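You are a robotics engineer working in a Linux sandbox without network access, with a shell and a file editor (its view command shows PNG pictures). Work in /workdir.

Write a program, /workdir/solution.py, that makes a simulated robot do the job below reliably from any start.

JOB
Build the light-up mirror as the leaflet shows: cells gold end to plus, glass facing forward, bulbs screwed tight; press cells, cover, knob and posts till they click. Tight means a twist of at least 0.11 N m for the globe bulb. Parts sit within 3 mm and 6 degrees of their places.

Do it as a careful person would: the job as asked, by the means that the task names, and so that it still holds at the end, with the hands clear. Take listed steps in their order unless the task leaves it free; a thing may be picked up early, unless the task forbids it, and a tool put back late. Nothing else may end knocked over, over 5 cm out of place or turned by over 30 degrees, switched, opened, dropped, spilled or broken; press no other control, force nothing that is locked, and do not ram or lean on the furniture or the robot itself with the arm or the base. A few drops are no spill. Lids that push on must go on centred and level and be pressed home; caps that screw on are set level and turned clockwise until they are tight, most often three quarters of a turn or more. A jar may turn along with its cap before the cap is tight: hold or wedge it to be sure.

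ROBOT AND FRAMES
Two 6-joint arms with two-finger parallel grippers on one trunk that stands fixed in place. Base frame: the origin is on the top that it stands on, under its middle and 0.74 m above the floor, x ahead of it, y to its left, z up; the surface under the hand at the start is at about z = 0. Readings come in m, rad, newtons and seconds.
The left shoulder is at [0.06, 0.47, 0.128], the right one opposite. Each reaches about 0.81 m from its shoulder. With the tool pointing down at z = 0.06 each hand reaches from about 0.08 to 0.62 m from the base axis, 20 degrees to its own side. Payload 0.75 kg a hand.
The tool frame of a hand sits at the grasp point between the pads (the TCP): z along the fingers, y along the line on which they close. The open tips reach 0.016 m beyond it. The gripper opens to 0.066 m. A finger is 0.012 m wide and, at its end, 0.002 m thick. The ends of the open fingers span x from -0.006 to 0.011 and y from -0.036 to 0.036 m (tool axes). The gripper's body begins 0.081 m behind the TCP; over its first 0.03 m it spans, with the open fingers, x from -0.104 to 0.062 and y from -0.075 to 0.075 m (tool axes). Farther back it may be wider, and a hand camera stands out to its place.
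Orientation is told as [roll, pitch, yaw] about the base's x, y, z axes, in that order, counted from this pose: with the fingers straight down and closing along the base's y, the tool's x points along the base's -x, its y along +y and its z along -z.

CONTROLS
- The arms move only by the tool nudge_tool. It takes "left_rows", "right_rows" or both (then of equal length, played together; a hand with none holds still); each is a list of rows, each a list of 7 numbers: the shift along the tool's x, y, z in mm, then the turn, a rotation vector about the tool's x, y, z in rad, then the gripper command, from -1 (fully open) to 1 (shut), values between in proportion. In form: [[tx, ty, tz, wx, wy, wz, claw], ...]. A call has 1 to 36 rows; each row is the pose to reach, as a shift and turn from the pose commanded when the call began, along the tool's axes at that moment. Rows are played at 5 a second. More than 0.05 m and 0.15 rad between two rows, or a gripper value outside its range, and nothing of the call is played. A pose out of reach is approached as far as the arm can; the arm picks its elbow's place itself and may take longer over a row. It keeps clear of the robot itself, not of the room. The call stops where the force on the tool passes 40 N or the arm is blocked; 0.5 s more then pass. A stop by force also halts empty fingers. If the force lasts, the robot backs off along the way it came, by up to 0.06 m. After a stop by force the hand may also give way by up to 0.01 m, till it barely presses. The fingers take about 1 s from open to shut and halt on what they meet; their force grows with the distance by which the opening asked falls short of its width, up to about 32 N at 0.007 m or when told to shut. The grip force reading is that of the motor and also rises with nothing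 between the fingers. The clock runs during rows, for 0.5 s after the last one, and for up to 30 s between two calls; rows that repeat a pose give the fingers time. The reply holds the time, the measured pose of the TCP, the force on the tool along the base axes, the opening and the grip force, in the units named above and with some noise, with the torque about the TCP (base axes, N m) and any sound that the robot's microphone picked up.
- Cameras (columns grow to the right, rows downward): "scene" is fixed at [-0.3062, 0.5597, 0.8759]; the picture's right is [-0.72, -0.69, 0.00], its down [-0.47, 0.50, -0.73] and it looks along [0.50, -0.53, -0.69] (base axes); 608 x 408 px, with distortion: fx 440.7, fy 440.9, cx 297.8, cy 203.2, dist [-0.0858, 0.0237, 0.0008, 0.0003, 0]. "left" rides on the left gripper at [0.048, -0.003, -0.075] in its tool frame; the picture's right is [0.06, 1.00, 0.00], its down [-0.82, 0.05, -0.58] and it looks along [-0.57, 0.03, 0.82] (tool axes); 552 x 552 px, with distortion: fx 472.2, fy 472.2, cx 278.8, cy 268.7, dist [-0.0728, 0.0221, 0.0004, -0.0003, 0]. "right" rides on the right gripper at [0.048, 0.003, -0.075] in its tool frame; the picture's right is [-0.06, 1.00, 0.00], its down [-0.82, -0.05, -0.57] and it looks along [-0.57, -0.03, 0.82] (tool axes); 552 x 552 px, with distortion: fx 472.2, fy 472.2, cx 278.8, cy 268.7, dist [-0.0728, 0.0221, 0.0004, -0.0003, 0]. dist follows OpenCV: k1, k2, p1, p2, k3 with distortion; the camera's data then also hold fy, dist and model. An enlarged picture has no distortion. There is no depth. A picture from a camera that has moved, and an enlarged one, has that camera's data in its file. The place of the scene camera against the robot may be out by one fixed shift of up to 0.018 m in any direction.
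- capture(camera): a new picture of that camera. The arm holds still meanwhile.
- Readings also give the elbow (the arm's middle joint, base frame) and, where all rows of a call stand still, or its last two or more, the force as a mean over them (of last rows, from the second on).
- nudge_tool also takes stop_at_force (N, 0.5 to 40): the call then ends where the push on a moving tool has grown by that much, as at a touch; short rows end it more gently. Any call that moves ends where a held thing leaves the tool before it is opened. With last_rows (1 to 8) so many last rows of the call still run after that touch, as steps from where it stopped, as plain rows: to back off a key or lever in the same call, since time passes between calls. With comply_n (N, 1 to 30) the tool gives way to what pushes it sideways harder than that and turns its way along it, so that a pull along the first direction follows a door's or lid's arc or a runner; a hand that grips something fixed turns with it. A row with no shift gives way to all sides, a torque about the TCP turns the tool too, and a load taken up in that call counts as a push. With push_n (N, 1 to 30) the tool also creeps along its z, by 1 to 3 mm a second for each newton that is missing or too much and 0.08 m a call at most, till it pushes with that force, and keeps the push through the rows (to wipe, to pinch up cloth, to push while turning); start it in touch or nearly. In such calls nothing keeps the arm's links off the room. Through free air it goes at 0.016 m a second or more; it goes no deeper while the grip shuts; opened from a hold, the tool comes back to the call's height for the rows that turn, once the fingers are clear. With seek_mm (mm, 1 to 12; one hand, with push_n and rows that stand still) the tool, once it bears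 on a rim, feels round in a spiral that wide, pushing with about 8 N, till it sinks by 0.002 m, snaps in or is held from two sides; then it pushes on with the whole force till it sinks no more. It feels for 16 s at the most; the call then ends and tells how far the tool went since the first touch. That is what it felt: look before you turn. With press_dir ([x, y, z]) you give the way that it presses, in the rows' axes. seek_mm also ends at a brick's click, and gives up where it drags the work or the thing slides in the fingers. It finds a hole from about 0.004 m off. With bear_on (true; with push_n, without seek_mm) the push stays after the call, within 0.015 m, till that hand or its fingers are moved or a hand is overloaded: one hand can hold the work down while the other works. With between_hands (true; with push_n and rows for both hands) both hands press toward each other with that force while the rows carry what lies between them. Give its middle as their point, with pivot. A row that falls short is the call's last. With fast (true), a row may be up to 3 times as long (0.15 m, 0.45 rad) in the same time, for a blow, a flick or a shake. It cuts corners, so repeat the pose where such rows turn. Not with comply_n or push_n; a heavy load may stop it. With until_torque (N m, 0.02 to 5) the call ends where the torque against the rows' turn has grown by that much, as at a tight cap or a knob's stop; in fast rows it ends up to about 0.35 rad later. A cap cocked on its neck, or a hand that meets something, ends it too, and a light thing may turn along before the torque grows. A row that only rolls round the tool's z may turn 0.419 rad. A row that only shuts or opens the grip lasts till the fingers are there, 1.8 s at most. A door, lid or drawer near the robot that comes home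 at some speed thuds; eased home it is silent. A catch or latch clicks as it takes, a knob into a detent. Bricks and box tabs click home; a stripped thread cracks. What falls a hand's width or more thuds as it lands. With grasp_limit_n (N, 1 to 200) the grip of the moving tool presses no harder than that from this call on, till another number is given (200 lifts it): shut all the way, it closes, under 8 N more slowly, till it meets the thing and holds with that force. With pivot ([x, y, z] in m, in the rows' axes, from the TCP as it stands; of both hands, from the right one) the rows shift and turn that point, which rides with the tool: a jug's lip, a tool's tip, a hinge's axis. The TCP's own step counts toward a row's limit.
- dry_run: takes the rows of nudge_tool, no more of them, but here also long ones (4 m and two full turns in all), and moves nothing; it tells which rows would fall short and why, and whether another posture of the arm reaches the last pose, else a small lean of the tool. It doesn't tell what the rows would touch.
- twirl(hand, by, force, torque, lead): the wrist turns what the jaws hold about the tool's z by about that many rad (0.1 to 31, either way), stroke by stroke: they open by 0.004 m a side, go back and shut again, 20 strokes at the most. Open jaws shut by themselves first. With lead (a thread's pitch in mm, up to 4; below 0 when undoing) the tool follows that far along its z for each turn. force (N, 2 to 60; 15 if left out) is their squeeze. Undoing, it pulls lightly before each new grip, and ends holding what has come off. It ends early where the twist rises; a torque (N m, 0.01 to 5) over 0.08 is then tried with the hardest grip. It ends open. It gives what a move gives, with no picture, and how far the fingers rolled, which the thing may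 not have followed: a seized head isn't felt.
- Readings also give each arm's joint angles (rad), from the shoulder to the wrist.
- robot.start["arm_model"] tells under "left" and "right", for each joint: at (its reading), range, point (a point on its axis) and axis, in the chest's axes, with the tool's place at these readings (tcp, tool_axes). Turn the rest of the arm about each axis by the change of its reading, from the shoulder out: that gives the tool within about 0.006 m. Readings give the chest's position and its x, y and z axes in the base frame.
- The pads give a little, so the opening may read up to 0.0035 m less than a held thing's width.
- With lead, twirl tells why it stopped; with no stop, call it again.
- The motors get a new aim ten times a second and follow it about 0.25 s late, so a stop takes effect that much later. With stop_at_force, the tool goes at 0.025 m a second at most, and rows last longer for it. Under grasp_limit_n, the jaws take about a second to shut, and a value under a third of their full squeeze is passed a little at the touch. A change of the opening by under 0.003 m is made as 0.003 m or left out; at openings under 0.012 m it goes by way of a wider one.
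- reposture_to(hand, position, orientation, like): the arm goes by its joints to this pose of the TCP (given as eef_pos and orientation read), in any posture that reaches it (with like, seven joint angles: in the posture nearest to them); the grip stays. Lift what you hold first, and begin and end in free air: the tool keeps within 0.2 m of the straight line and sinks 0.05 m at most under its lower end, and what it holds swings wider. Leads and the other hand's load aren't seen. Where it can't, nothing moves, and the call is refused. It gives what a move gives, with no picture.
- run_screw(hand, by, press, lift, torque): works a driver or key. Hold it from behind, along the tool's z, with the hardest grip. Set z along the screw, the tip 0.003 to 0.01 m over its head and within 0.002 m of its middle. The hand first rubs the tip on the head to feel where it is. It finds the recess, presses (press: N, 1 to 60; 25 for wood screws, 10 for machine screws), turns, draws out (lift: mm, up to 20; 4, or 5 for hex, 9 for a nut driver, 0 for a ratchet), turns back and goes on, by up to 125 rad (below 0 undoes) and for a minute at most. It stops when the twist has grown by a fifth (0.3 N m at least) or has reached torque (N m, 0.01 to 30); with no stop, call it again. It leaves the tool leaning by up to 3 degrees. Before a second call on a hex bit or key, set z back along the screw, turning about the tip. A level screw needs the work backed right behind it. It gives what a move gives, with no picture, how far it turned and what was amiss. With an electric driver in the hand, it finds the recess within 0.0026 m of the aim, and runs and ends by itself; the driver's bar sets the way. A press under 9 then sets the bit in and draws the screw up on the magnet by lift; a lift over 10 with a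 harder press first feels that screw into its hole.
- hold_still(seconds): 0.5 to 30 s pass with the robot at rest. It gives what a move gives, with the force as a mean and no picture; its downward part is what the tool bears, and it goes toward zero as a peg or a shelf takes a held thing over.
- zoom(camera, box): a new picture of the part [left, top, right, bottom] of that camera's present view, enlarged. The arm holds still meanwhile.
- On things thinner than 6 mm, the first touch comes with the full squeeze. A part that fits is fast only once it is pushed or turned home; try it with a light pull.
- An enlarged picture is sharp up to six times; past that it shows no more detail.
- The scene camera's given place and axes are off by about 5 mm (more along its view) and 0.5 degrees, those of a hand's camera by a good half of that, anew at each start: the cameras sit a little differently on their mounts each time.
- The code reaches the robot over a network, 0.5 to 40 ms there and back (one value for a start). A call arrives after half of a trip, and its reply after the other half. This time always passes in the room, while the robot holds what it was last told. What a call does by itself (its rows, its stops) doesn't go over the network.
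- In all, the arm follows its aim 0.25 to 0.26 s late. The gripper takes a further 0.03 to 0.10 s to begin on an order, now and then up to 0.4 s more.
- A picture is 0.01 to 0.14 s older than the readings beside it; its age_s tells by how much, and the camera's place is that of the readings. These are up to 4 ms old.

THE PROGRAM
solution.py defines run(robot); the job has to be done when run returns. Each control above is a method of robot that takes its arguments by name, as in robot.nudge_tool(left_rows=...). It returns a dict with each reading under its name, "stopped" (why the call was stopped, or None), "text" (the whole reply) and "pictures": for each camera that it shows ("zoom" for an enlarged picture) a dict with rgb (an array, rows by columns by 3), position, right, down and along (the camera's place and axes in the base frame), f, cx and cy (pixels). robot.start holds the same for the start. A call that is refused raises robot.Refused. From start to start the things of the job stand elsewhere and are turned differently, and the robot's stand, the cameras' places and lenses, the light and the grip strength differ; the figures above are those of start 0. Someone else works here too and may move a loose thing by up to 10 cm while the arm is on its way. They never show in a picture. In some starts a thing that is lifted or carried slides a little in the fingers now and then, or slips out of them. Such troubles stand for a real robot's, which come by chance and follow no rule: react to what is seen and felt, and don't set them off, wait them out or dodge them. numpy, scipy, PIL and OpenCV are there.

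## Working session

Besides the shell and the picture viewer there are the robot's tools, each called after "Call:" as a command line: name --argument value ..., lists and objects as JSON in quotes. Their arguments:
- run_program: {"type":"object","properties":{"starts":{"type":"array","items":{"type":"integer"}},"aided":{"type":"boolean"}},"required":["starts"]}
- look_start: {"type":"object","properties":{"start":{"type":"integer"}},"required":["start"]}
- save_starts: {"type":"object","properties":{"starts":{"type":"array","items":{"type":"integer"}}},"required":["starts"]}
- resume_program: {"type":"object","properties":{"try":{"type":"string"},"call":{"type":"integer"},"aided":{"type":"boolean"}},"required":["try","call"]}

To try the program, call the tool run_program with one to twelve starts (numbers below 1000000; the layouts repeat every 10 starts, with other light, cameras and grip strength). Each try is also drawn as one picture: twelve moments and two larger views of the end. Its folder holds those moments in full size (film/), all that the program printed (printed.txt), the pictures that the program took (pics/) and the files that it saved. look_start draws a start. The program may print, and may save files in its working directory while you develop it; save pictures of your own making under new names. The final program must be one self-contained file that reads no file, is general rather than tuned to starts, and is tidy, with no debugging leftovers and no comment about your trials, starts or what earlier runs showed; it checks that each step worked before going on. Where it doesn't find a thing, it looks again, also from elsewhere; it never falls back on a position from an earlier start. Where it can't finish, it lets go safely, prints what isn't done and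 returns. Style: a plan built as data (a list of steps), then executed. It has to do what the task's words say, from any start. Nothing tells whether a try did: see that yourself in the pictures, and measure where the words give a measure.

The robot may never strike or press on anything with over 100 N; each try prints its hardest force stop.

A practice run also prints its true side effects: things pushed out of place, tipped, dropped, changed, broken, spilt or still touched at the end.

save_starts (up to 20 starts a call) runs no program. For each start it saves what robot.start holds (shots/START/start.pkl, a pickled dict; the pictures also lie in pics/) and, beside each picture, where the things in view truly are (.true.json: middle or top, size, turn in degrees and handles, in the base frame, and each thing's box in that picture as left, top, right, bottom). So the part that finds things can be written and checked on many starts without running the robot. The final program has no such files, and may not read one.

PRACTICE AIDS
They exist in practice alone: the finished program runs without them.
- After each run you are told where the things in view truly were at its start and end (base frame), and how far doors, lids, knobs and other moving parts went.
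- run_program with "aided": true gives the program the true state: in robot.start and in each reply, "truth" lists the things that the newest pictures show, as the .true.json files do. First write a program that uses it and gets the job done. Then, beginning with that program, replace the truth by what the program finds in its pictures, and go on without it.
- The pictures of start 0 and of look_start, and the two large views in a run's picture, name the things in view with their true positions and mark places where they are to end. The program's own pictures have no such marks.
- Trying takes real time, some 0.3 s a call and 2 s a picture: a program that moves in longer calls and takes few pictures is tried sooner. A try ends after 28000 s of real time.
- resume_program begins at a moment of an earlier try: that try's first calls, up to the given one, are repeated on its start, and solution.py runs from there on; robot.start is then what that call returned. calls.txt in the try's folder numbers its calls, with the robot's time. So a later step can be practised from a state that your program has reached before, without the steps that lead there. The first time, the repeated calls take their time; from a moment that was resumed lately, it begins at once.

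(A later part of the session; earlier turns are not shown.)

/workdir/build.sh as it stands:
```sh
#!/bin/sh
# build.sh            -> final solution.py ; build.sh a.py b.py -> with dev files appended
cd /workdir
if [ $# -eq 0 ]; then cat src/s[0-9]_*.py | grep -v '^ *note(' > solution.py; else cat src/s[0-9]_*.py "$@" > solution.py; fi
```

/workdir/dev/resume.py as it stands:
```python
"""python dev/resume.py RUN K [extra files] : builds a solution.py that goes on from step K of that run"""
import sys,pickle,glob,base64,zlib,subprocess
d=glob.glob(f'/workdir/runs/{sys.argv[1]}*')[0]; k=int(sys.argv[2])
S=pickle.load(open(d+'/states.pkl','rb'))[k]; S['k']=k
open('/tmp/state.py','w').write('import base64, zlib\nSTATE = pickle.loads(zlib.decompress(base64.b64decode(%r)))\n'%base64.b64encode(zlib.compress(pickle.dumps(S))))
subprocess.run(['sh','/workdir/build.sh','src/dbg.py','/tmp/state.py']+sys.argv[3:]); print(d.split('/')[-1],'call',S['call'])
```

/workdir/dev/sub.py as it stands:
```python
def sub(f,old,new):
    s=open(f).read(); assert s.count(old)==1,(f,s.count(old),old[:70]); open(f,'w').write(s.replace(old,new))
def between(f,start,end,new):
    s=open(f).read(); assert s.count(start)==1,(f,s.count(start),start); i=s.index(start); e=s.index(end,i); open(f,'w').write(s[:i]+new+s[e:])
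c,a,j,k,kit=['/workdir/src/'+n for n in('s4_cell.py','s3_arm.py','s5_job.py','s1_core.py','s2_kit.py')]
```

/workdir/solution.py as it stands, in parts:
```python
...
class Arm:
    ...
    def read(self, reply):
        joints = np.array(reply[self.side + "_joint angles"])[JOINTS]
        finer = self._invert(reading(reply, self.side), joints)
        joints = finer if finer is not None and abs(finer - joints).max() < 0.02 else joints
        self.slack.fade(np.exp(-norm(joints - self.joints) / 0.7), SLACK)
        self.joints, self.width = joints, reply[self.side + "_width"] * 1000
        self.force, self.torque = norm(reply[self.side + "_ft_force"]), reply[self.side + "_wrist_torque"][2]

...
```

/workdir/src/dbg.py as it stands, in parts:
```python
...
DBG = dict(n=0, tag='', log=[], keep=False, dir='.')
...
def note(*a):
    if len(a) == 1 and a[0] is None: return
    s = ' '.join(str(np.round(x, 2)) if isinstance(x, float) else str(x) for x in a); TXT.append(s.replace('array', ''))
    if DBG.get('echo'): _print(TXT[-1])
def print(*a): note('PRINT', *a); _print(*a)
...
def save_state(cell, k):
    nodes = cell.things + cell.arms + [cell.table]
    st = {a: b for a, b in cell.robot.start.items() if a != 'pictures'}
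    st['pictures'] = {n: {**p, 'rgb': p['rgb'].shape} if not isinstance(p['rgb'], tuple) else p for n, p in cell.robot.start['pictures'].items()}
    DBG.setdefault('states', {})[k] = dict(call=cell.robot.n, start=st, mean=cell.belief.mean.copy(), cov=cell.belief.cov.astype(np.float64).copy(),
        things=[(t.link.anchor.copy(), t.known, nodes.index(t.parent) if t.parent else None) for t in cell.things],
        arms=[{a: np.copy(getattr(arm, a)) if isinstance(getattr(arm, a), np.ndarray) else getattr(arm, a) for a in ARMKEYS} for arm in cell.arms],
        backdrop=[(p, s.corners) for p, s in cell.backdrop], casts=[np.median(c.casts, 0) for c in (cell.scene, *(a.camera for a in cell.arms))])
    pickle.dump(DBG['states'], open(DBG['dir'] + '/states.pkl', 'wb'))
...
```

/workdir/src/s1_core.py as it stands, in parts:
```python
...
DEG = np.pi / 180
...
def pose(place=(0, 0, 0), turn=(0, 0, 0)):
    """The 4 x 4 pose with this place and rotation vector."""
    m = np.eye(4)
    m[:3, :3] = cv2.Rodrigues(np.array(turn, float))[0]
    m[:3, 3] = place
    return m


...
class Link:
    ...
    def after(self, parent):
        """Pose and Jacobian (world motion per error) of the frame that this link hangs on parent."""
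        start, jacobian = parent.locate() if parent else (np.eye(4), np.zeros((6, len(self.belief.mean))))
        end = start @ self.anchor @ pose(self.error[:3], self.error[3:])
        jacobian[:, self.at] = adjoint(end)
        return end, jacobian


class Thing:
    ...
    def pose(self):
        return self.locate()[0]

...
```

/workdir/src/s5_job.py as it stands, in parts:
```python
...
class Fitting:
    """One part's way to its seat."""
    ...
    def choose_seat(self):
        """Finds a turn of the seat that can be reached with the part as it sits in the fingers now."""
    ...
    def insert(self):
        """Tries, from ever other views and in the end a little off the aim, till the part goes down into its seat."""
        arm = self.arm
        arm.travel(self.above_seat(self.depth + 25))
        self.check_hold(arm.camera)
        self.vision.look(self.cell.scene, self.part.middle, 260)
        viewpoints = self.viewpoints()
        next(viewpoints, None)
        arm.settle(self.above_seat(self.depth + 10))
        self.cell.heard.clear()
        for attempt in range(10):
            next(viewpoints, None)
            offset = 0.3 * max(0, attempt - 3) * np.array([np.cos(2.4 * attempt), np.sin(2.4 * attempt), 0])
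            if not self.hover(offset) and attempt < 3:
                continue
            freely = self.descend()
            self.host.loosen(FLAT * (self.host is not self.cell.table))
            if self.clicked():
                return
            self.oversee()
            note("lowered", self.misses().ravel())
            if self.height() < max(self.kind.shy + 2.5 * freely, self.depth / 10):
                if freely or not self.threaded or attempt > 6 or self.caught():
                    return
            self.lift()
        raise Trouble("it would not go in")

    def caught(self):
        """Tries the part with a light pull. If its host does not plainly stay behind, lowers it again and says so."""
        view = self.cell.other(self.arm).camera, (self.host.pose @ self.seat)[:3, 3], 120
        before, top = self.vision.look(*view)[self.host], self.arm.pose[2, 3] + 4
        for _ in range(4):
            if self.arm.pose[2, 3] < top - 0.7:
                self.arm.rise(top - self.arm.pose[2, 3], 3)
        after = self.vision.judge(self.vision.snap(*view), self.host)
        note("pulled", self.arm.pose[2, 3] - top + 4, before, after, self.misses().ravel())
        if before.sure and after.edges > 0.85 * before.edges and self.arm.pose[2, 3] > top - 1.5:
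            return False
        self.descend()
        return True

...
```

```bash
cd /workdir; cp /tmp/final_v15.py solution.py; cat runs/050_start147/dbg.txt | grep -v "steady\|^  File\|^    [ a-zA-Z~^]\|^Traceback" | sed 's/  */ /g' | sed 's/np.float64//g' | cut -c1-210
```

```text
== 8 bulb set call 638 None
grasp right 26/26 4.07 51 [ 1. 1.8 42. -78.2 135.5 18.1] [ 0. 93. 23.5 0. 0. 0. ]
 #1 r plinth:587/0.60/1.00 bulb t:464/1.00/1.00 bulb:200/1.00/0.89 bulb:272/0.94/1.00 post:445/1.00/1.00
 #2 r plinth:156/1.00/1.00 bulb t:477/1.00/1.00 bulb:356/0.98/0.78 bulb:162/0.97/1.00
fetch miss [0.31 0.26 1.07]
at grasp [ 0.05 -0.18 -1.73]
 #3 r plinth:112/1.00/1.00 bulb t:273/1.00/1.00 bulb:483/0.90/0.89 bulb:104/0.96/1.00
held 28.8 [-0.7 -0.7 -2.3 -0.3 0.5 -0.3]
 #4 r bulb:483/0.96/1.00 rail:694/0.98/1.00 magnif:618/0.91/1.00
held 28.8 [-0.9 -0.7 -2.2 -0.3 0.8 -0.3]
 #5 s plinth:378/1.00/1.00 bulb t:242/0.82/0.95 cover:72/1.00/1.00 knob:221/0.91/0.37 bulb:87/0.91/1.00 bulb:91/0.82/1.00 post:368/0.90/1.00 post:452/1.00/1.00 rail:1430/0.98/1.00
 #6 l plinth:576/0.82/0.69 bulb t:140/1.00/1.00 cover:517/0.83/1.00 bulb:228/0.85/0.94 post:326/0.72/1.00 post:760/0.95/1.00 rail:1489/0.88/1.00
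held 28.8 [-0.9 -0.6 -2. -0.1 0.7 -0.3]
 #7 l bulb:383/0.90/1.00 rail:2089/0.96/1.00
 #8 l plinth:297/0.91/1.00 bulb t:79/1.00/1.00 cover:77/0.96/1.00 knob:289/0.94/0.41 bulb:199/0.92/1.00 post:289/0.95/1.00 post:745/0.99/1.00 rail:1474/0.79/1.00
held 28.8 [-0.9 -0.4 -2.2 0.2 0.7 -0.3]
 #9 l bulb:412/0.93/1.00 rail:2170/0.79/1.00
 #10 l bulb:404/0.96/1.00 rail:2244/0.79/1.00
hover [ 0.28 0.1 10.91] 
 down [0.26 0.19 3.7 ] -0.45 []
 down [ 0.23 -0.04 -0.11] -0.01 []
 #11 l plinth:296/0.92/1.00 bulb t:93/0.58/1.00 cover:92/1.00/1.00 knob:291/0.91/0.42 bulb:186/0.88/1.00 post:312/0.96/1.00 post:780/0.95/1.00 rail:1364/0.71/1.00
held 28.8 [-1. -0.5 -1.8 0.1 0.8 -0.3]
lowered [-1.04 1.42 1.12]
 #12 l bulb:355/0.92/1.00 post:586/1.00/1.00 rail:2034/0.84/1.00
pulled 4.21 Sight(length=(2034.1037213837617), edges=(0.8399383386297619), colour=(1.0)) Sight(length=(2067.5028456770824), edges=(0.1564685307259502), colour=(0.9808228119601733)) [-0.62 1.15 5.04]
 down [-0.8 2.45 5.46] -1.01 []
 down [-0.49 1.96 -0.64] -1.04 []
 #13 r frame :230/0.96/1.00 bulb:339/0.97/0.96 rail:86/0.78/1.00 magnif:678/0.90/0.99
 #14 l bulb:570/0.95/1.00 post:139/0.86/1.00 rail:2136/0.44/1.00
left [ 0.7 0.8 -0.7 -0.6 -0.5 0. ]
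== 10 bulb set call 703 1306.5
grasp right 10/10 2.39 51 [ 1.2 2.1 41.4 -85.6 148.2 7.5] [ 0. 31. 23.5 0. 0. 0. ]
 #15 r plinth:64/1.00/1.00 bulb t:450/0.99/1.00 bulb:308/1.00/0.95 bulb:198/0.92/1.00 bulb:190/0.94/1.00
 #16 r bulb t:311/1.00/1.00 bulb:351/0.93/0.89 bulb:204/0.97/1.00 bulb:29/1.00/1.00!
fetch miss [ 0.42 0.05 -0.28]
at grasp [0.18 0.17 1.07]
 #17 r bulb t:198/1.00/1.00 bulb:435/0.99/0.74 bulb:205/0.96/1.00
held 29.4 [-0.1 -0.8 0.4 -0.6 -0.1 0.3]
 #18 r plinth:264/0.96/1.00 frame :340/1.00/1.00 cover:250/1.00/1.00 bulb:68/0.84/1.00 bulb:434/1.00/1.00 post:143/0.92/1.00 rail:814/0.97/1.00
held 29.4 [-0.2 -0.9 0.6 -0.5 -0.1 0.3]
 #19 s plinth:269/1.00/1.00 bulb t:423/1.00/0.99 bulb:182/0.91/1.00 bulb:95/0.98/1.00 bulb:97/0.94/1.00 bulb:106/0.91/1.00 post:378/0.91/1.00 post:145/0.96/1.00 rail:1524/0.98/1.00
 #20 l plinth:188/1.00/1.00 bulb t:215/0.92/1.00 bulb:325/0.89/0.85 bulb:194/0.99/1.00 post:529/0.97/1.00 post:507/0.96/1.00 rail:2068/0.82/1.00
held 29.4 [-0.1 -0.8 0.3 -0.4 -0.1 0.3]
 #21 l bulb:224/0.85/1.00 bulb:444/0.97/1.00 rail:2047/0.83/1.00
 #22 l plinth:364/0.69/0.86 bulb t:376/0.99/1.00 cover:99/0.78/1.00 bulb:349/0.85/0.86 bulb:227/0.98/0.95 bulb:44/1.00/1.00 bulb:39/0.97/1.00! post:520/0.79/1.00 post:269/0.98/1.00 rail:2031/0.79/1.00
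held 29.4 [-0.1 -0.7 0.5 -0.5 -0.1 0.3]
 #23 l bulb:628/0.63/0.86 bulb:401/0.81/1.00 post:364/0.85/1.00 rail:3145/0.61/1.00
 #24 l bulb:590/0.84/0.91 bulb:383/0.95/1.00 post:501/0.99/1.00 rail:3659/0.72/1.00
hover [ 2.33 0.21 10.75] 
 down [2.35 0.01 5.74] 0.28 []
 down [ 1.29 -0.05 2.42] 2.02 []
 down [ 1.56 0.36 -0.02] 2.66 []
 #25 l plinth:354/0.70/0.86 bulb t:369/0.92/1.00 cover:76/0.93/1.00 bulb:349/0.87/0.84 bulb:212/0.98/0.92 bulb:42/0.80/1.00 bulb:36/0.90/1.00! post:510/0.86/1.00 post:260/0.98/1.00 rail:1839/0.76/0.99
held 29.4 [-0.1 -0.4 0.8 -0.1 -0. 0.3]
lowered [-0.02 0.23 -0.48]
 #26 l plinth:182/0.82/1.00 bulb t:177/0.75/1.00 bulb:669/0.91/0.83 bulb:402/0.97/0.94 post:974/0.90/1.00 rail:3208/0.65/0.99
pulled 3.81 Sight(length=(3208.1753716037297), edges=(0.6522204708841377), colour=(0.994302209618105)) Sight(length=(3323.1898569111772), edges=(0.2123597940634708), colour=(0.9943067699651402)) [-1.75 -1.24 3.
 down [-1.21 -1.77 6.01] 0.74 []
 down [-0.81 -0.69 -0.1 ] 0.67 []
 #27 r plinth:265/0.98/1.00 frame :564/1.00/0.92 cover:191/1.00/1.00 bulb:348/0.92/0.79 bulb:398/0.99/1.00 post:162/0.92/1.00 rail:1020/0.94/0.70
 #28 l bulb:593/0.85/0.91 bulb:550/0.93/1.00 post:574/1.00/1.00 rail:3694/0.66/1.00
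left [-0.2 -0.1 -0.1 -0.2 0.3 0. ]
== 12 bulb set call 765 1422.5
grasp right 0/0 0.66 51 [ 1.2 2.2 41. 90. -155.9 0. ] [ 0. -31. 23.5 0. 0. 0. ]
 #29 r bulb t:538/1.00/1.00 bulb:289/1.00/1.00
 #30 r bulb t:481/1.00/1.00 bulb:339/1.00/0.95
fetch miss [0.14 0.3 0.93]
at grasp [ 0.82 0.48 -0.98]
 #31 r bulb t:213/1.00/1.00 bulb:387/0.94/1.00
held 28.8 [ 0.4 0.9 -1.1 0.2 -0.1 -0.2]
 #32 r plinth:248/0.96/0.81 frame :69/0.97/1.00 cover:784/0.91/1.00 bulb:109/0.86/1.00 bulb:387/0.95/0.99 rail:849/0.93/1.00
held 28.8 [ 0.4 0.9 -1.2 0.3 -0. -0.2]
 #33 s plinth:147/1.00/1.00 bulb t:439/0.98/0.99 bulb:189/0.87/1.00 bulb:183/1.00/0.64 bulb:81/0.85/1.00 bulb:108/0.96/1.00 post:390/0.94/1.00 rail:1394/0.99/0.99
 #34 l plinth:135/1.00/1.00 bulb t:484/0.54/1.00 bulb:330/0.86/0.63 bulb:183/0.93/1.00 bulb:38/0.87/1.00! post:618/0.98/1.00 rail:1801/0.88/1.00
held 28.8 [ 0.2 0.5 -1. -0.1 0.2 -0.2]
 #35 l bulb:243/0.96/1.00 bulb:442/0.90/1.00 rail:2144/0.87/1.00
 #36 l plinth:169/0.58/1.00 bulb t:507/0.91/1.00 bulb:300/0.85/1.00 bulb:353/0.95/0.81 bulb:230/0.95/0.92 bulb:40/1.00/1.00! post:589/0.81/1.00 rail:2436/0.80/1.00
held 28.8 [ 0.2 0.6 -0.9 -0.3 0.3 -0.2]
 #37 l bulb t:52/1.00/1.00 bulb:569/0.99/0.85 bulb:384/0.93/1.00 post:295/0.97/1.00 rail:2746/0.66/1.00
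 #38 l bulb t:53/1.00/1.00 bulb:572/0.97/0.84 bulb:396/0.95/1.00 post:483/0.98/1.00 rail:3112/0.64/0.90
hover [-0.03 2.64 9.41] 
 down [0.37 3.3 5.61] 0.71 []
 down [0.59 2.1 2.37] 2.96 []
 down [0.7 2.21 0.37] 4.06 []
 #39 l plinth:157/0.57/1.00 bulb t:501/0.75/1.00 bulb:279/0.92/1.00 bulb:361/0.92/0.86 bulb:213/0.96/0.94 bulb:38/1.00/1.00! post:589/0.80/1.00 rail:2257/0.66/1.00
held 28.8 [ 0.4 0.6 -0.8 -0.4 0.1 -0.2]
lowered [0.19 0.37 0.21]
 #40 l bulb t:212/0.87/0.98 bulb:601/0.98/0.85 bulb:401/0.96/0.91 post:750/0.94/1.00 rail:2863/0.49/1.00
pulled 4.55 Sight(length=(2863.3283997545395), edges=(0.4868271829127313), colour=(0.9997057133867024)) Sight(length=(2971.0310145469552), edges=(0.13896653487802432), colour=(1.0)) [-0.4 -1.02 4.78]
 down [ 0.08 -0.3 1.45] -3.03 []
 down [ 0.22 -0.03 0.94] -1.45 []
 down [0.26 0.15 0.73] -0.04 []
 #41 r plinth:330/0.96/0.85 frame :165/0.98/1.00 cover:821/0.92/1.00 bulb:241/0.93/1.00 bulb:340/0.91/0.80 bulb:325/0.99/1.00 post:27/1.00/1.00! rail:1361/0.96/0.87
 #42 l bulb t:53/0.88/1.00 bulb:554/0.97/0.84 bulb:565/0.94/1.00 post:599/1.00/1.00 rail:3175/0.70/1.00
left [-0.2 -0. 0. 0.4 0.3 0. ]
== 14 bulb set call 825 1518.5
grasp right 0/0 0.53 51 [ 1.2 2.2 41. 90. -155.9 0. ] [ -0. -93. 23.5 0. 0. 0. ]
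 #43 r bulb t:470/1.00/0.99 bulb:291/1.00/1.00
 #44 r bulb t:489/1.00/0.97 bulb:338/1.00/0.96
fetch miss [-1.15 0.25 0.31]
at grasp [-0.16 0.73 -0.41]
 #45 r bulb t:276/0.98/1.00 bulb:398/0.94/1.00
held 28.8 [ 0.3 1.3 -1.2 0.8 -0.1 -0.4]
 #46 r plinth:330/0.97/0.84 cover:261/0.99/1.00 knob:304/0.85/0.50 bulb:123/0.81/1.00 bulb:392/0.97/1.00 post:93/0.99/1.00 rail:833/0.94/1.00
held 28.8 [ 0.4 1.5 -1.1 1.2 -0.1 -0.4]
 #47 s bulb t:426/0.99/0.94 bulb:178/0.91/1.00 bulb:186/0.98/0.77 bulb:182/0.97/0.89 bulb:86/0.95/1.00 post:258/0.99/1.00 rail:1057/0.99/0.93
 #48 l bulb t:440/0.62/1.00 bulb:334/0.90/0.67 bulb:185/0.79/1.00 post:487/1.00/1.00 rail:1362/0.90/1.00
held 28.8 [ 0.1 1.3 -1.4 0.5 0.5 -0.4]
 #49 l bulb:320/0.98/1.00 bulb:452/0.88/1.00 rail:1302/0.88/1.00
 #50 l bulb t:567/0.53/1.00 bulb:343/0.91/0.59 bulb:214/0.82/0.89 post:507/1.00/1.00 rail:1431/0.95/1.00
held 28.8 [-0.1 1.5 -1.2 1. 0.7 -0.4]
 #51 l bulb t:95/1.00/1.00 bulb:338/0.93/1.00 bulb:383/0.92/1.00 rail:1705/0.97/1.00
 #52 l bulb t:96/1.00/1.00 bulb:325/0.95/1.00 bulb:353/0.91/1.00 post:110/1.00/1.00 rail:1774/0.97/1.00
hover [-2.1 -1.27 10.95] 
 down [-2.77 -2.29 4.24] -0.46 []
 down [-2.2 -1.51 2.8 ] 3.15 []
 down [-2.07 -1.19 -0.04] 4.06 []
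 #53 l bulb t:555/0.64/1.00 bulb:342/0.80/0.67 bulb:194/0.78/0.92 post:501/1.00/1.00 rail:1276/0.86/1.00
held 28.5 [ 0.1 2.1 -1.2 1.5 0.6 -0.4]
lowered [-1.16 -1.09 -0.29]
 #54 l bulb t:141/1.00/1.00 bulb:376/0.81/0.40 bulb:371/0.82/0.89 post:432/1.00/1.00 rail:1627/0.83/1.00
pulled 4.6 Sight(length=(1626.889061094464), edges=(0.8261107324646272), colour=(1.0)) Sight(length=(1630.6252124468633), edges=(0.5481028725877596), colour=(0.9787188994895862)) [-2.18 -2.5 4.28]
 down [-1.33 -1.38 1.44] 0.16 []
 ! 878 nudge_tool {'heard': 'thud'}
 down [-1.27 -1.31 -0.28] 0.85 ['thud']
 #55 r plinth:376/0.97/0.86 frame :211/0.96/0.93 cover:376/1.00/1.00 knob:286/0.81/0.51 bulb:90/0.95/1.00 bulb:241/0.17/0.19! bulb:334/0.95/0.70 bulb:316/0.94/1.00 post:62/1.00/1.00 post:56/1.00/1.00 rail:1469/
 #56 l bulb t:90/1.00/1.00 bulb:328/0.95/1.00 bulb:550/0.85/1.00 post:195/1.00/1.00 rail:1698/0.94/1.00
left [-0.4 -0. 0. 0.1 0.1 -0. ]
<run_path>.Trouble: it did not stay in its seat

PRINT bulb: it did not stay in its seat
== 14 bulb set call 887 1627.3
 #57 r plinth:988/0.97/0.77 bulb t:272/1.00/1.00 frame :386/1.00/1.00 cover:34/1.00/1.00! knob:19/0.96/1.00! bulb:132/0.93/0.99 bulb:149/0.28/0.00! bulb:172/0.93/0.72 bulb:190/0.90/1.00 post:331/0.86/1.00 post:
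PRINT the mirror is built
```

```bash
cd /workdir; python - <<'EOF'
import sys; sys.path.insert(0,'dev')
from sub import *
sub(j,'if before.sure and after.edges > 0.85 * before.edges and','if before.good and after.edges > 0.88 * before.edges and')
EOF
cat > /tmp/force.py <<'EOF'

def only(robot): return (8, 9, 10, 11)
_descend, _hover = Fitting.descend, Fitting.hover
def descend_(self):
    self.n = getattr(self, 'n', 0) + 1
    freely = _descend(self); note("freely", freely)
    if self.n == 1: self.seat = self.true_seat
    return freely and self.n > 1
def hover_(self, offset):
    if not hasattr(self, 'true_seat'):
        self.true_seat = self.seat
        tilt = np.array({8: (-15, 0, 0), 10: (0, 10, 0)}[DBG['fittings'].index(self)], float) * DEG
        self.seat = pose(self.seat[:3, 3]) @ pose(Z * 0, tilt) @ pose(-self.seat[:3, 3]) @ self.seat
    return _hover(self, offset)
Fitting.descend, Fitting.hover = descend_, hover_
EOF
python dev/resume.py 048 8 /tmp/force.py
```

```text
048_start147 call 638
```

Call:
resume_program --try "048_start147" --call 638

```text
start 147: the program ran to its end; ended at 1325 s after 59 calls; force stops 0; side effects: mirror bulb0 is still touched; picture: runs/051_start147/film.png
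truly, at the start (base frame, m): mirror panel middle [0.17, 0.326, 0.066], turned 4.0 degrees; bulb rail middle [0.18, 0.202, 0.04], turned 4.0 degrees; round magnifier middle [0.175, 0.264, 0.055], turned 4.0 degrees; blue cell middle [0.165, -0.209, 0.031], turned -96.0 degrees; blue cell middle [0.156, -0.295, 0.031], turned -96.0 degrees; battery cover middle [0.09, -0.21, 0.033], turned -96.0 degrees; dimmer knob middle [0.081, -0.299, 0.031], turned -96.0 degrees; grooved post middle [0.09, 0.257, 0.084], turned -86.0 degrees; grooved post middle [0.26, 0.27, 0.084], turned -86.0 degrees; globe bulb middle [0.223, -0.218, 0.035], turned -96.0 degrees; globe bulb middle [0.215, -0.298, 0.035], turned -96.0 degrees; globe bulb middle [0.283, -0.225, 0.035], turned -96.0 degrees; globe bulb middle [0.274, -0.304, 0.035], turned -96.0 degrees; bulb holder middle [0.174, -0.254, 0.014], turned -96.0 degrees; frame holder middle [0.175, 0.264, 0.012], turned -86.0 degrees
truly, at the end (base frame, m): mirror panel middle [0.221, 0.001, 0.09], turned -90.0 degrees; bulb rail middle [0.22, 0.002, 0.166], turned -90.0 degrees; round magnifier middle [0.174, 0.265, 0.055], turned 4.0 degrees; battery cover middle [0.15, 0.064, 0.035], turned -90.0 degrees; dimmer knob middle [0.145, -0.028, 0.039], turned -95.0 degrees; grooved post middle [0.221, -0.098, 0.084], turned -90.0 degrees; globe bulb middle [0.223, -0.221, 0.064], turned -96.0 degrees; globe bulb middle [0.281, -0.227, 0.035], turned -96.0 degrees; globe bulb middle [0.273, -0.307, 0.035], turned -96.0 degrees; bulb holder middle [0.173, -0.256, 0.014], turned -96.0 degrees; mirror plinth middle [0.175, 0.002, 0.021], turned -90.0 degrees; mirror leaflet middle [0.443, 0.014, 0.133], turned -88.0 degrees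; frame holder middle [0.174, 0.265, 0.012], turned -86.0 degrees
bulb: it sits askew in the fingers
EXC 8bulb ValueError('<<run_path>.Fitting object at 0x7fef076f5d60> is not in list')
real 140 pics 16
```

```bash
cd /workdir; cp /tmp/final_v15.py solution.py; cat runs/051_start147/dbg.txt | grep -v "steady\|^  #\|^  File\|^    [ a-zA-Z~^]\|^Traceback" | sed 's/  */ /g' | sed 's/np.float64//g' | cut -c1-230
```

```text
== 8 bulb set call 638 None
grasp right 26/26 4.07 51 [ 1. 1.8 42. -78.2 135.5 18.1] [ 0. 93. 23.5 0. 0. 0. ]
fetch miss [0.14 0.76 0.59]
at grasp [-1.13 0.76 -0.18]
held 29.1 [-1. -0.3 -0.6 -0.1 0.9 -0. ]
held 29.1 [-1.2 -0.3 -0.7 -0.1 1.3 -0. ]
held 29.1 [-1.2 -0.4 -0.6 0.1 1.3 -0. ]
held 29.1 [-1.2 -0.2 -0.8 0.3 1.3 -0. ]
<run_path>.Trouble: it sits askew in the fingers

PRINT bulb: it sits askew in the fingers
== 8 bulb set call 675 1276.2
held 29.1 [-1.3 -0.1 -0.8 0.1 1.5 -0. ]
held 29.1 [-1. 0.3 -0.8 0.3 1.4 -0. ]
held 29.1 [-1.2 0. -1. 0.3 1.4 -0. ]
 _attempt(self)
ValueError: <<run_path>.Fitting object at 0x7fef076f5d60> is not in list
```

```bash
cd /workdir; cat > /tmp/force.py <<'EOF'

def only(robot): return (8, 9, 10, 11)
_descend, _hover = Fitting.descend, Fitting.hover
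def descend_(self):
    self.n = getattr(self, 'n', 0) + 1
    freely = _descend(self); note("freely", freely)
    if self.n == 1 and hasattr(self, 'true_seat'): self.seat = self.true_seat
    return freely and self.n > 1
def hover_(self, offset):
    if not hasattr(self, 'true_seat') and self in DBG['fittings']:
        self.true_seat = self.seat
        for tilt in {8: ((14, 0, 0), (0, 14, 0), (0, -14, 0), (0, 0, 0)), 10: ((0, 9, 0), (0, -9, 0), (9, 0, 0), (0, 0, 0))}[DBG['fittings'].index(self)]:
            self.seat = pose(self.true_seat[:3, 3]) @ pose(Z * 0, np.array(tilt, float) * DEG) @ pose(-self.true_seat[:3, 3]) @ self.true_seat
            if self.choose_seat(): break
        note("tilt", tilt)
    return _hover(self, offset)
Fitting.descend, Fitting.hover = descend_, hover_
EOF
python dev/resume.py 048 8 /tmp/force.py
```

```text
048_start147 call 638
```

Call:
resume_program --try "048_start147" --call 638

```text
start 147: the program ran to its end; ended at 1771 s after 292 calls; force stops 0; side effects: none; picture: runs/052_start147/film.png
truly, at the start (base frame, m): mirror panel middle [0.17, 0.326, 0.066], turned 4.0 degrees; bulb rail middle [0.18, 0.202, 0.04], turned 4.0 degrees; round magnifier middle [0.175, 0.264, 0.055], turned 4.0 degrees; blue cell middle [0.165, -0.209, 0.031], turned -96.0 degrees; blue cell middle [0.156, -0.295, 0.031], turned -96.0 degrees; battery cover middle [0.09, -0.21, 0.033], turned -96.0 degrees; dimmer knob middle [0.081, -0.299, 0.031], turned -96.0 degrees; grooved post middle [0.09, 0.257, 0.084], turned -86.0 degrees; grooved post middle [0.26, 0.27, 0.084], turned -86.0 degrees; globe bulb middle [0.223, -0.218, 0.035], turned -96.0 degrees; globe bulb middle [0.215, -0.298, 0.035], turned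 -96.0 degrees; globe bulb middle [0.283, -0.225, 0.035], turned -96.0 degrees; globe bulb middle [0.274, -0.304, 0.035], turned -96.0 degrees; bulb holder middle [0.174, -0.254, 0.014], turned -96.0 degrees; frame holder middle [0.175, 0.264, 0.012], turned -86.0 degrees
truly, at the end (base frame, m): mirror panel middle [0.222, 0.003, 0.09], turned -89.0 degrees; bulb rail middle [0.221, 0.004, 0.166], turned -90.0 degrees; round magnifier middle [0.174, 0.265, 0.055], turned 4.0 degrees; battery cover middle [0.15, 0.065, 0.035], turned -89.0 degrees; dimmer knob middle [0.146, -0.027, 0.039], turned -94.0 degrees; grooved post middle [0.22, 0.104, 0.084], turned -89.0 degrees; grooved post middle [0.222, -0.096, 0.084], turned -89.0 degrees; globe bulb middle [0.221, 0.097, 0.194], turned -91.0 degrees; globe bulb middle [0.221, 0.035, 0.194], turned -89.0 degrees; globe bulb middle [0.282, -0.227, 0.035], turned -96.0 degrees; globe bulb middle [0.273, -0.307, 0.035], turned -96.0 degrees; frame holder middle [0.174, 0.265, 0.012], turned -86.0 degrees; bulb holder middle [0.173, -0.256, 0.014], turned -96.0 degrees; mirror leaflet middle [0.443, 0.014, 0.133], turned -88.0 degrees
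the mirror is built
real 668 pics 42
```

```bash
cd /workdir; cp /tmp/final_v15.py solution.py; cat runs/052_start147/dbg.txt | grep -v "steady\|^  #\|^  File\|^    [ a-zA-Z~^]\|^Traceback" | sed 's/  */ /g' | sed 's/np.float64//g' | cut -c1-230
```

```text
== 8 bulb set call 638 None
grasp right 26/26 4.07 51 [ 1. 1.8 42. -78.2 135.5 18.1] [ 0. 93. 23.5 0. 0. 0. ]
fetch miss [ 0.51 -0.15 1.31]
at grasp [ 0.34 -0.67 -1.92]
held 28.8 [-0.3 -0.8 -1.8 -0.6 0.3 -0.2]
held 28.8 [-0.3 -0.9 -1.9 -0.8 0.4 -0.2]
held 28.8 [-0.3 -0.9 -1.6 -0.7 0.4 -0.2]
held 28.8 [-0.2 -0.7 -1.8 -0.3 0.1 -0.2]
tilt (14, 0, 0)
hover [ 0.73 0.17 10.45] 
 down [0.32 0.15 4.07] -0.07 []
 down [0.04 0.2 0. ] 0.36 []
freely True
held 28.8 [-0.2 -0.8 -2. -0. -0. -0.2]
lowered [0.05 0.77 0.59]
pulled 5.62 Sight(length=(2021.8287838145045), edges=(0.8151891917446831), colour=(1.0)) Sight(length=(2092.9402373528833), edges=(0.8214167513904466), colour=(0.9711673725374436)) [-1.33 0.22 6.17]
held 28.8 [-0.2 -0.6 -2.2 0.2 -0.1 -0.2]
hover [ 0.68 -0.83 9.68] 
 down [ 0.61 -2.14 3.7 ] -0.3 []
 down [ 1.11 -0.8 2.09] 1.18 []
 down [ 1.1 -0.16 -0.42] 1.45 []
freely True
held 28.8 [ 0.1 0.1 -2.2 0.8 -0.3 -0.2]
lowered [ 0.02 -0.11 -0.39]
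left [-0.1 -0.2 -0.2 -0.7 0.4 -0. ]
== 9 bulb screw call 717 1335.1
fetch miss [-0.27 -0.1 1.86]
at grasp [-0.08 0.6 0.49]
stroke j6 -1.37 T 0.05 w 30.9 [-1.89 0.49 0.1 ]
stroke j6 -1.38 T 0.08 w 31.5 [-2.1 0.98 -1. ]
stroke j6 -1.38 T 0.03 w 31.5 [-1.31 1.16 -2.02]
stroke j6 -1.37 T 0.05 w 31.5 [-1.9 1.45 -2.62]
stroke j6 -1.38 T 0.04 w 31.5 [-2.1 1.45 -3.34]
stroke j6 -1.37 T 0.03 w 31.5 [-2.5 1.53 -4.44]
 ! 761 nudge_tool {'stopped': 'stopped in row 21 (left hand): the torque grew by the amount asked; the commanded pose is now the measured one'}
stroke j6 -0.54 T -0.17 w 31.2 [-2.22 1.02 -5.47]
twist -0.54 -0.08
twist -0.54 0.06
twist -0.55 0.09
twist -0.55 0.14
twist -0.55 0.25
twist -0.57 0.25
twist -0.58 0.3
twist -0.59 0.23
twist -0.6 0.25
twist -0.61 0.26
twist -0.63 0.21
twist -0.64 0.25
twist -0.65 0.22
twist -0.66 0.32
twist -0.66 0.39
tight True j6 -0.65 T 0.01 w 31.2 [-1.34 1.02 -5.09]
screwed [ 0.1 0.2 0.3 -0.4 0.3 -0. ]
== 10 bulb set call 783 1477.9
grasp right 10/10 2.46 51 [ 1.2 2.1 41.4 -85.6 148.2 7.5] [ 0. 31. 23.5 0. 0. 0. ]
fetch miss [ 0.2 -0.01 0.76]
at grasp [-0.65 0.32 -0.25]
held 29.1 [-0.8 -0.5 -0.6 0.1 0.4 0.2]
held 29.1 [-1. -0.5 -0.4 0.4 0.5 0.2]
held 29.1 [-1. -0.6 -0.5 -0.1 0.8 0.2]
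held 29.1 [-1.1 -0.4 -0.7 -0. 0.9 0.2]
tilt (0, 9, 0)
hover [-0.21 0.2 10.28] 
 down [-0.15 -0.16 5.98] 0.87 []
 down [0.06 0.38 2.2 ] 2.29 []
 down [0.24 0.56 2.15] 4.32 []
 down [0.43 0.85 2.02] 6.25 []
 down [0.46 0.82 2. ] 8.15 []
freely False
held 29.1 [-1.1 -0.5 -0.6 0.2 0.9 0.2]
lowered [-0.18 0.75 1.8 ]
pulled 3.78 Sight(length=(2932.1055953727923), edges=(0.6920387082596242), colour=(1.0)) Sight(length=(3063.4976018569814), edges=(0.6891668092526664), colour=(1.0)) [-0.81 0.56 5.64]
held 29.1 [-1.1 -0.2 -0.8 0.6 0.7 0.2]
hover [-0.53 0.22 10.57] 
 down [-0.92 -0.35 4.98] 0.35 []
 down [-0.73 -0.18 0.08] 1.04 []
freely True
held 29.1 [-0.8 0.3 -0.7 1. 0.5 0.2]
lowered [-0.15 -0.05 0.02]
left [ 0. -0.4 -0.1 -0.2 -0.1 0. ]
== 11 bulb screw call 862 1615.2
fetch miss [-0.43 0.24 -0.43]
at grasp [-0.79 1.33 0.54]
stroke j6 -1.37 T 0.06 w 31.2 [-0.16 1.88 1.82]
stroke j6 -1.37 T 0.04 w 31.2 [-0.45 1.97 1.61]
stroke j6 -1.38 T 0.07 w 31.2 [-0.16 1.78 1.78]
stroke j6 -1.37 T 0.04 w 31.5 [-1.64 1.16 0.48]
stroke j6 -1.37 T 0.1 w 31.5 [-0.65 2.34 -0.62]
stroke j6 -1.37 T 0.05 w 31.5 [-1.54 1.84 -1.22]
 ! 908 nudge_tool {'stopped': 'stopped in row 21 (left hand): the torque grew by the amount asked; the commanded pose is now the measured one'}
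stroke j6 -0.59 T -0.1 w 31.5 [-0.35 2.82 -2.12]
twist -0.59 -0.04
twist -0.6 0.11
twist -0.6 0.17
twist -0.6 0.2
twist -0.62 0.2
twist -0.63 0.24
twist -0.64 0.26
twist -0.65 0.28
twist -0.67 0.23
twist -0.68 0.28
twist -0.69 0.23
twist -0.69 0.33
twist -0.7 0.42
tight True j6 -0.69 T 0.06 w 31.5 [-0.06 2.83 -2.12]
screwed [ 0.1 0.3 0.1 -0.1 0.1 0. ]
PRINT the mirror is built
```

```bash
cd /workdir; python - <<'EOF'
import sys; sys.path.insert(0,'dev')
from sub import *
sub(j,'after.edges > 0.88 * before.edges','after.edges > 0.92 * before.edges')
sub(j,'''                if freely or not self.threaded or attempt > 6 or self.caught():
''','''                if not self.threaded or (freely and attempt == 0) or attempt > 6 or self.caught():
''')
sub(j,'''"""Tries the part with a light pull. If its host does not plainly stay behind, lowers it again and says so."""''','''"""Tells by a light pull whether the thread has caught the part: if it has not, the host plainly stays behind.
        A part that is caught is lowered again."""''')
EOF
sh build.sh && python /tmp/unused.py; awk 'length>120' solution.py; grep -n "note(\|DBG" solution.py; python -c "import ast;ast.parse(open('solution.py').read());print('ok')"; diff /tmp/final_v15.py solution.py; cp solution.py /tmp/final_v16.py; rm -rf /tmp/src_v16; cp -r src /tmp/src_v16
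```

```text
def run
undefined set()
ok
1642a1643
>     threaded: bool = False  # whether it stands in its seat only once the thread has caught it
1659c1660
<     "bulb": Kind(((0, 0, 40.5),), 33, 35, 7.5, FOOT, 4, headings=ROUND, turns=ROUND, deep=7.5, askew=5),
---
>     "bulb": Kind(((0, 0, 40.5),), 33, 35, 7.5, FOOT, 4, headings=ROUND, turns=ROUND, deep=7.5, askew=5, threaded=True),
1754c1755,1756
<         self.depth, self.turns, self.askew = self.kind.depth, self.kind.turns, self.kind.askew
---
>         self.depth, self.turns = self.kind.depth, self.kind.turns
>         self.askew, self.threaded = self.kind.askew, self.kind.threaded
1856c1858
<         back.turns, back.askew = (0,), 90
---
>         back.turns, back.askew, back.threaded = (0,), 90, False
2121c2123,2124
<                 return
---
>                 if not self.threaded or (freely and attempt == 0) or attempt > 6 or self.caught():
>                     return
2123a2127,2140
> 
>     def caught(self):
>         """Tells by a light pull whether the thread has caught the part: if it has not, the host plainly stays behind.
>         A part that is caught is lowered again."""
>         view = self.cell.other(self.arm).camera, (self.host.pose @ self.seat)[:3, 3], 120
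>         before, top = self.vision.look(*view)[self.host], self.arm.pose[2, 3] + 4
>         for _ in range(4):
>             if self.arm.pose[2, 3] < top - 0.7:
>                 self.arm.rise(top - self.arm.pose[2, 3], 3)
>         after = self.vision.judge(self.vision.snap(*view), self.host)
>         if before.good and after.edges > 0.92 * before.edges and self.arm.pose[2, 3] > top - 1.5:
>             return False
>         self.descend()
>         return True
```

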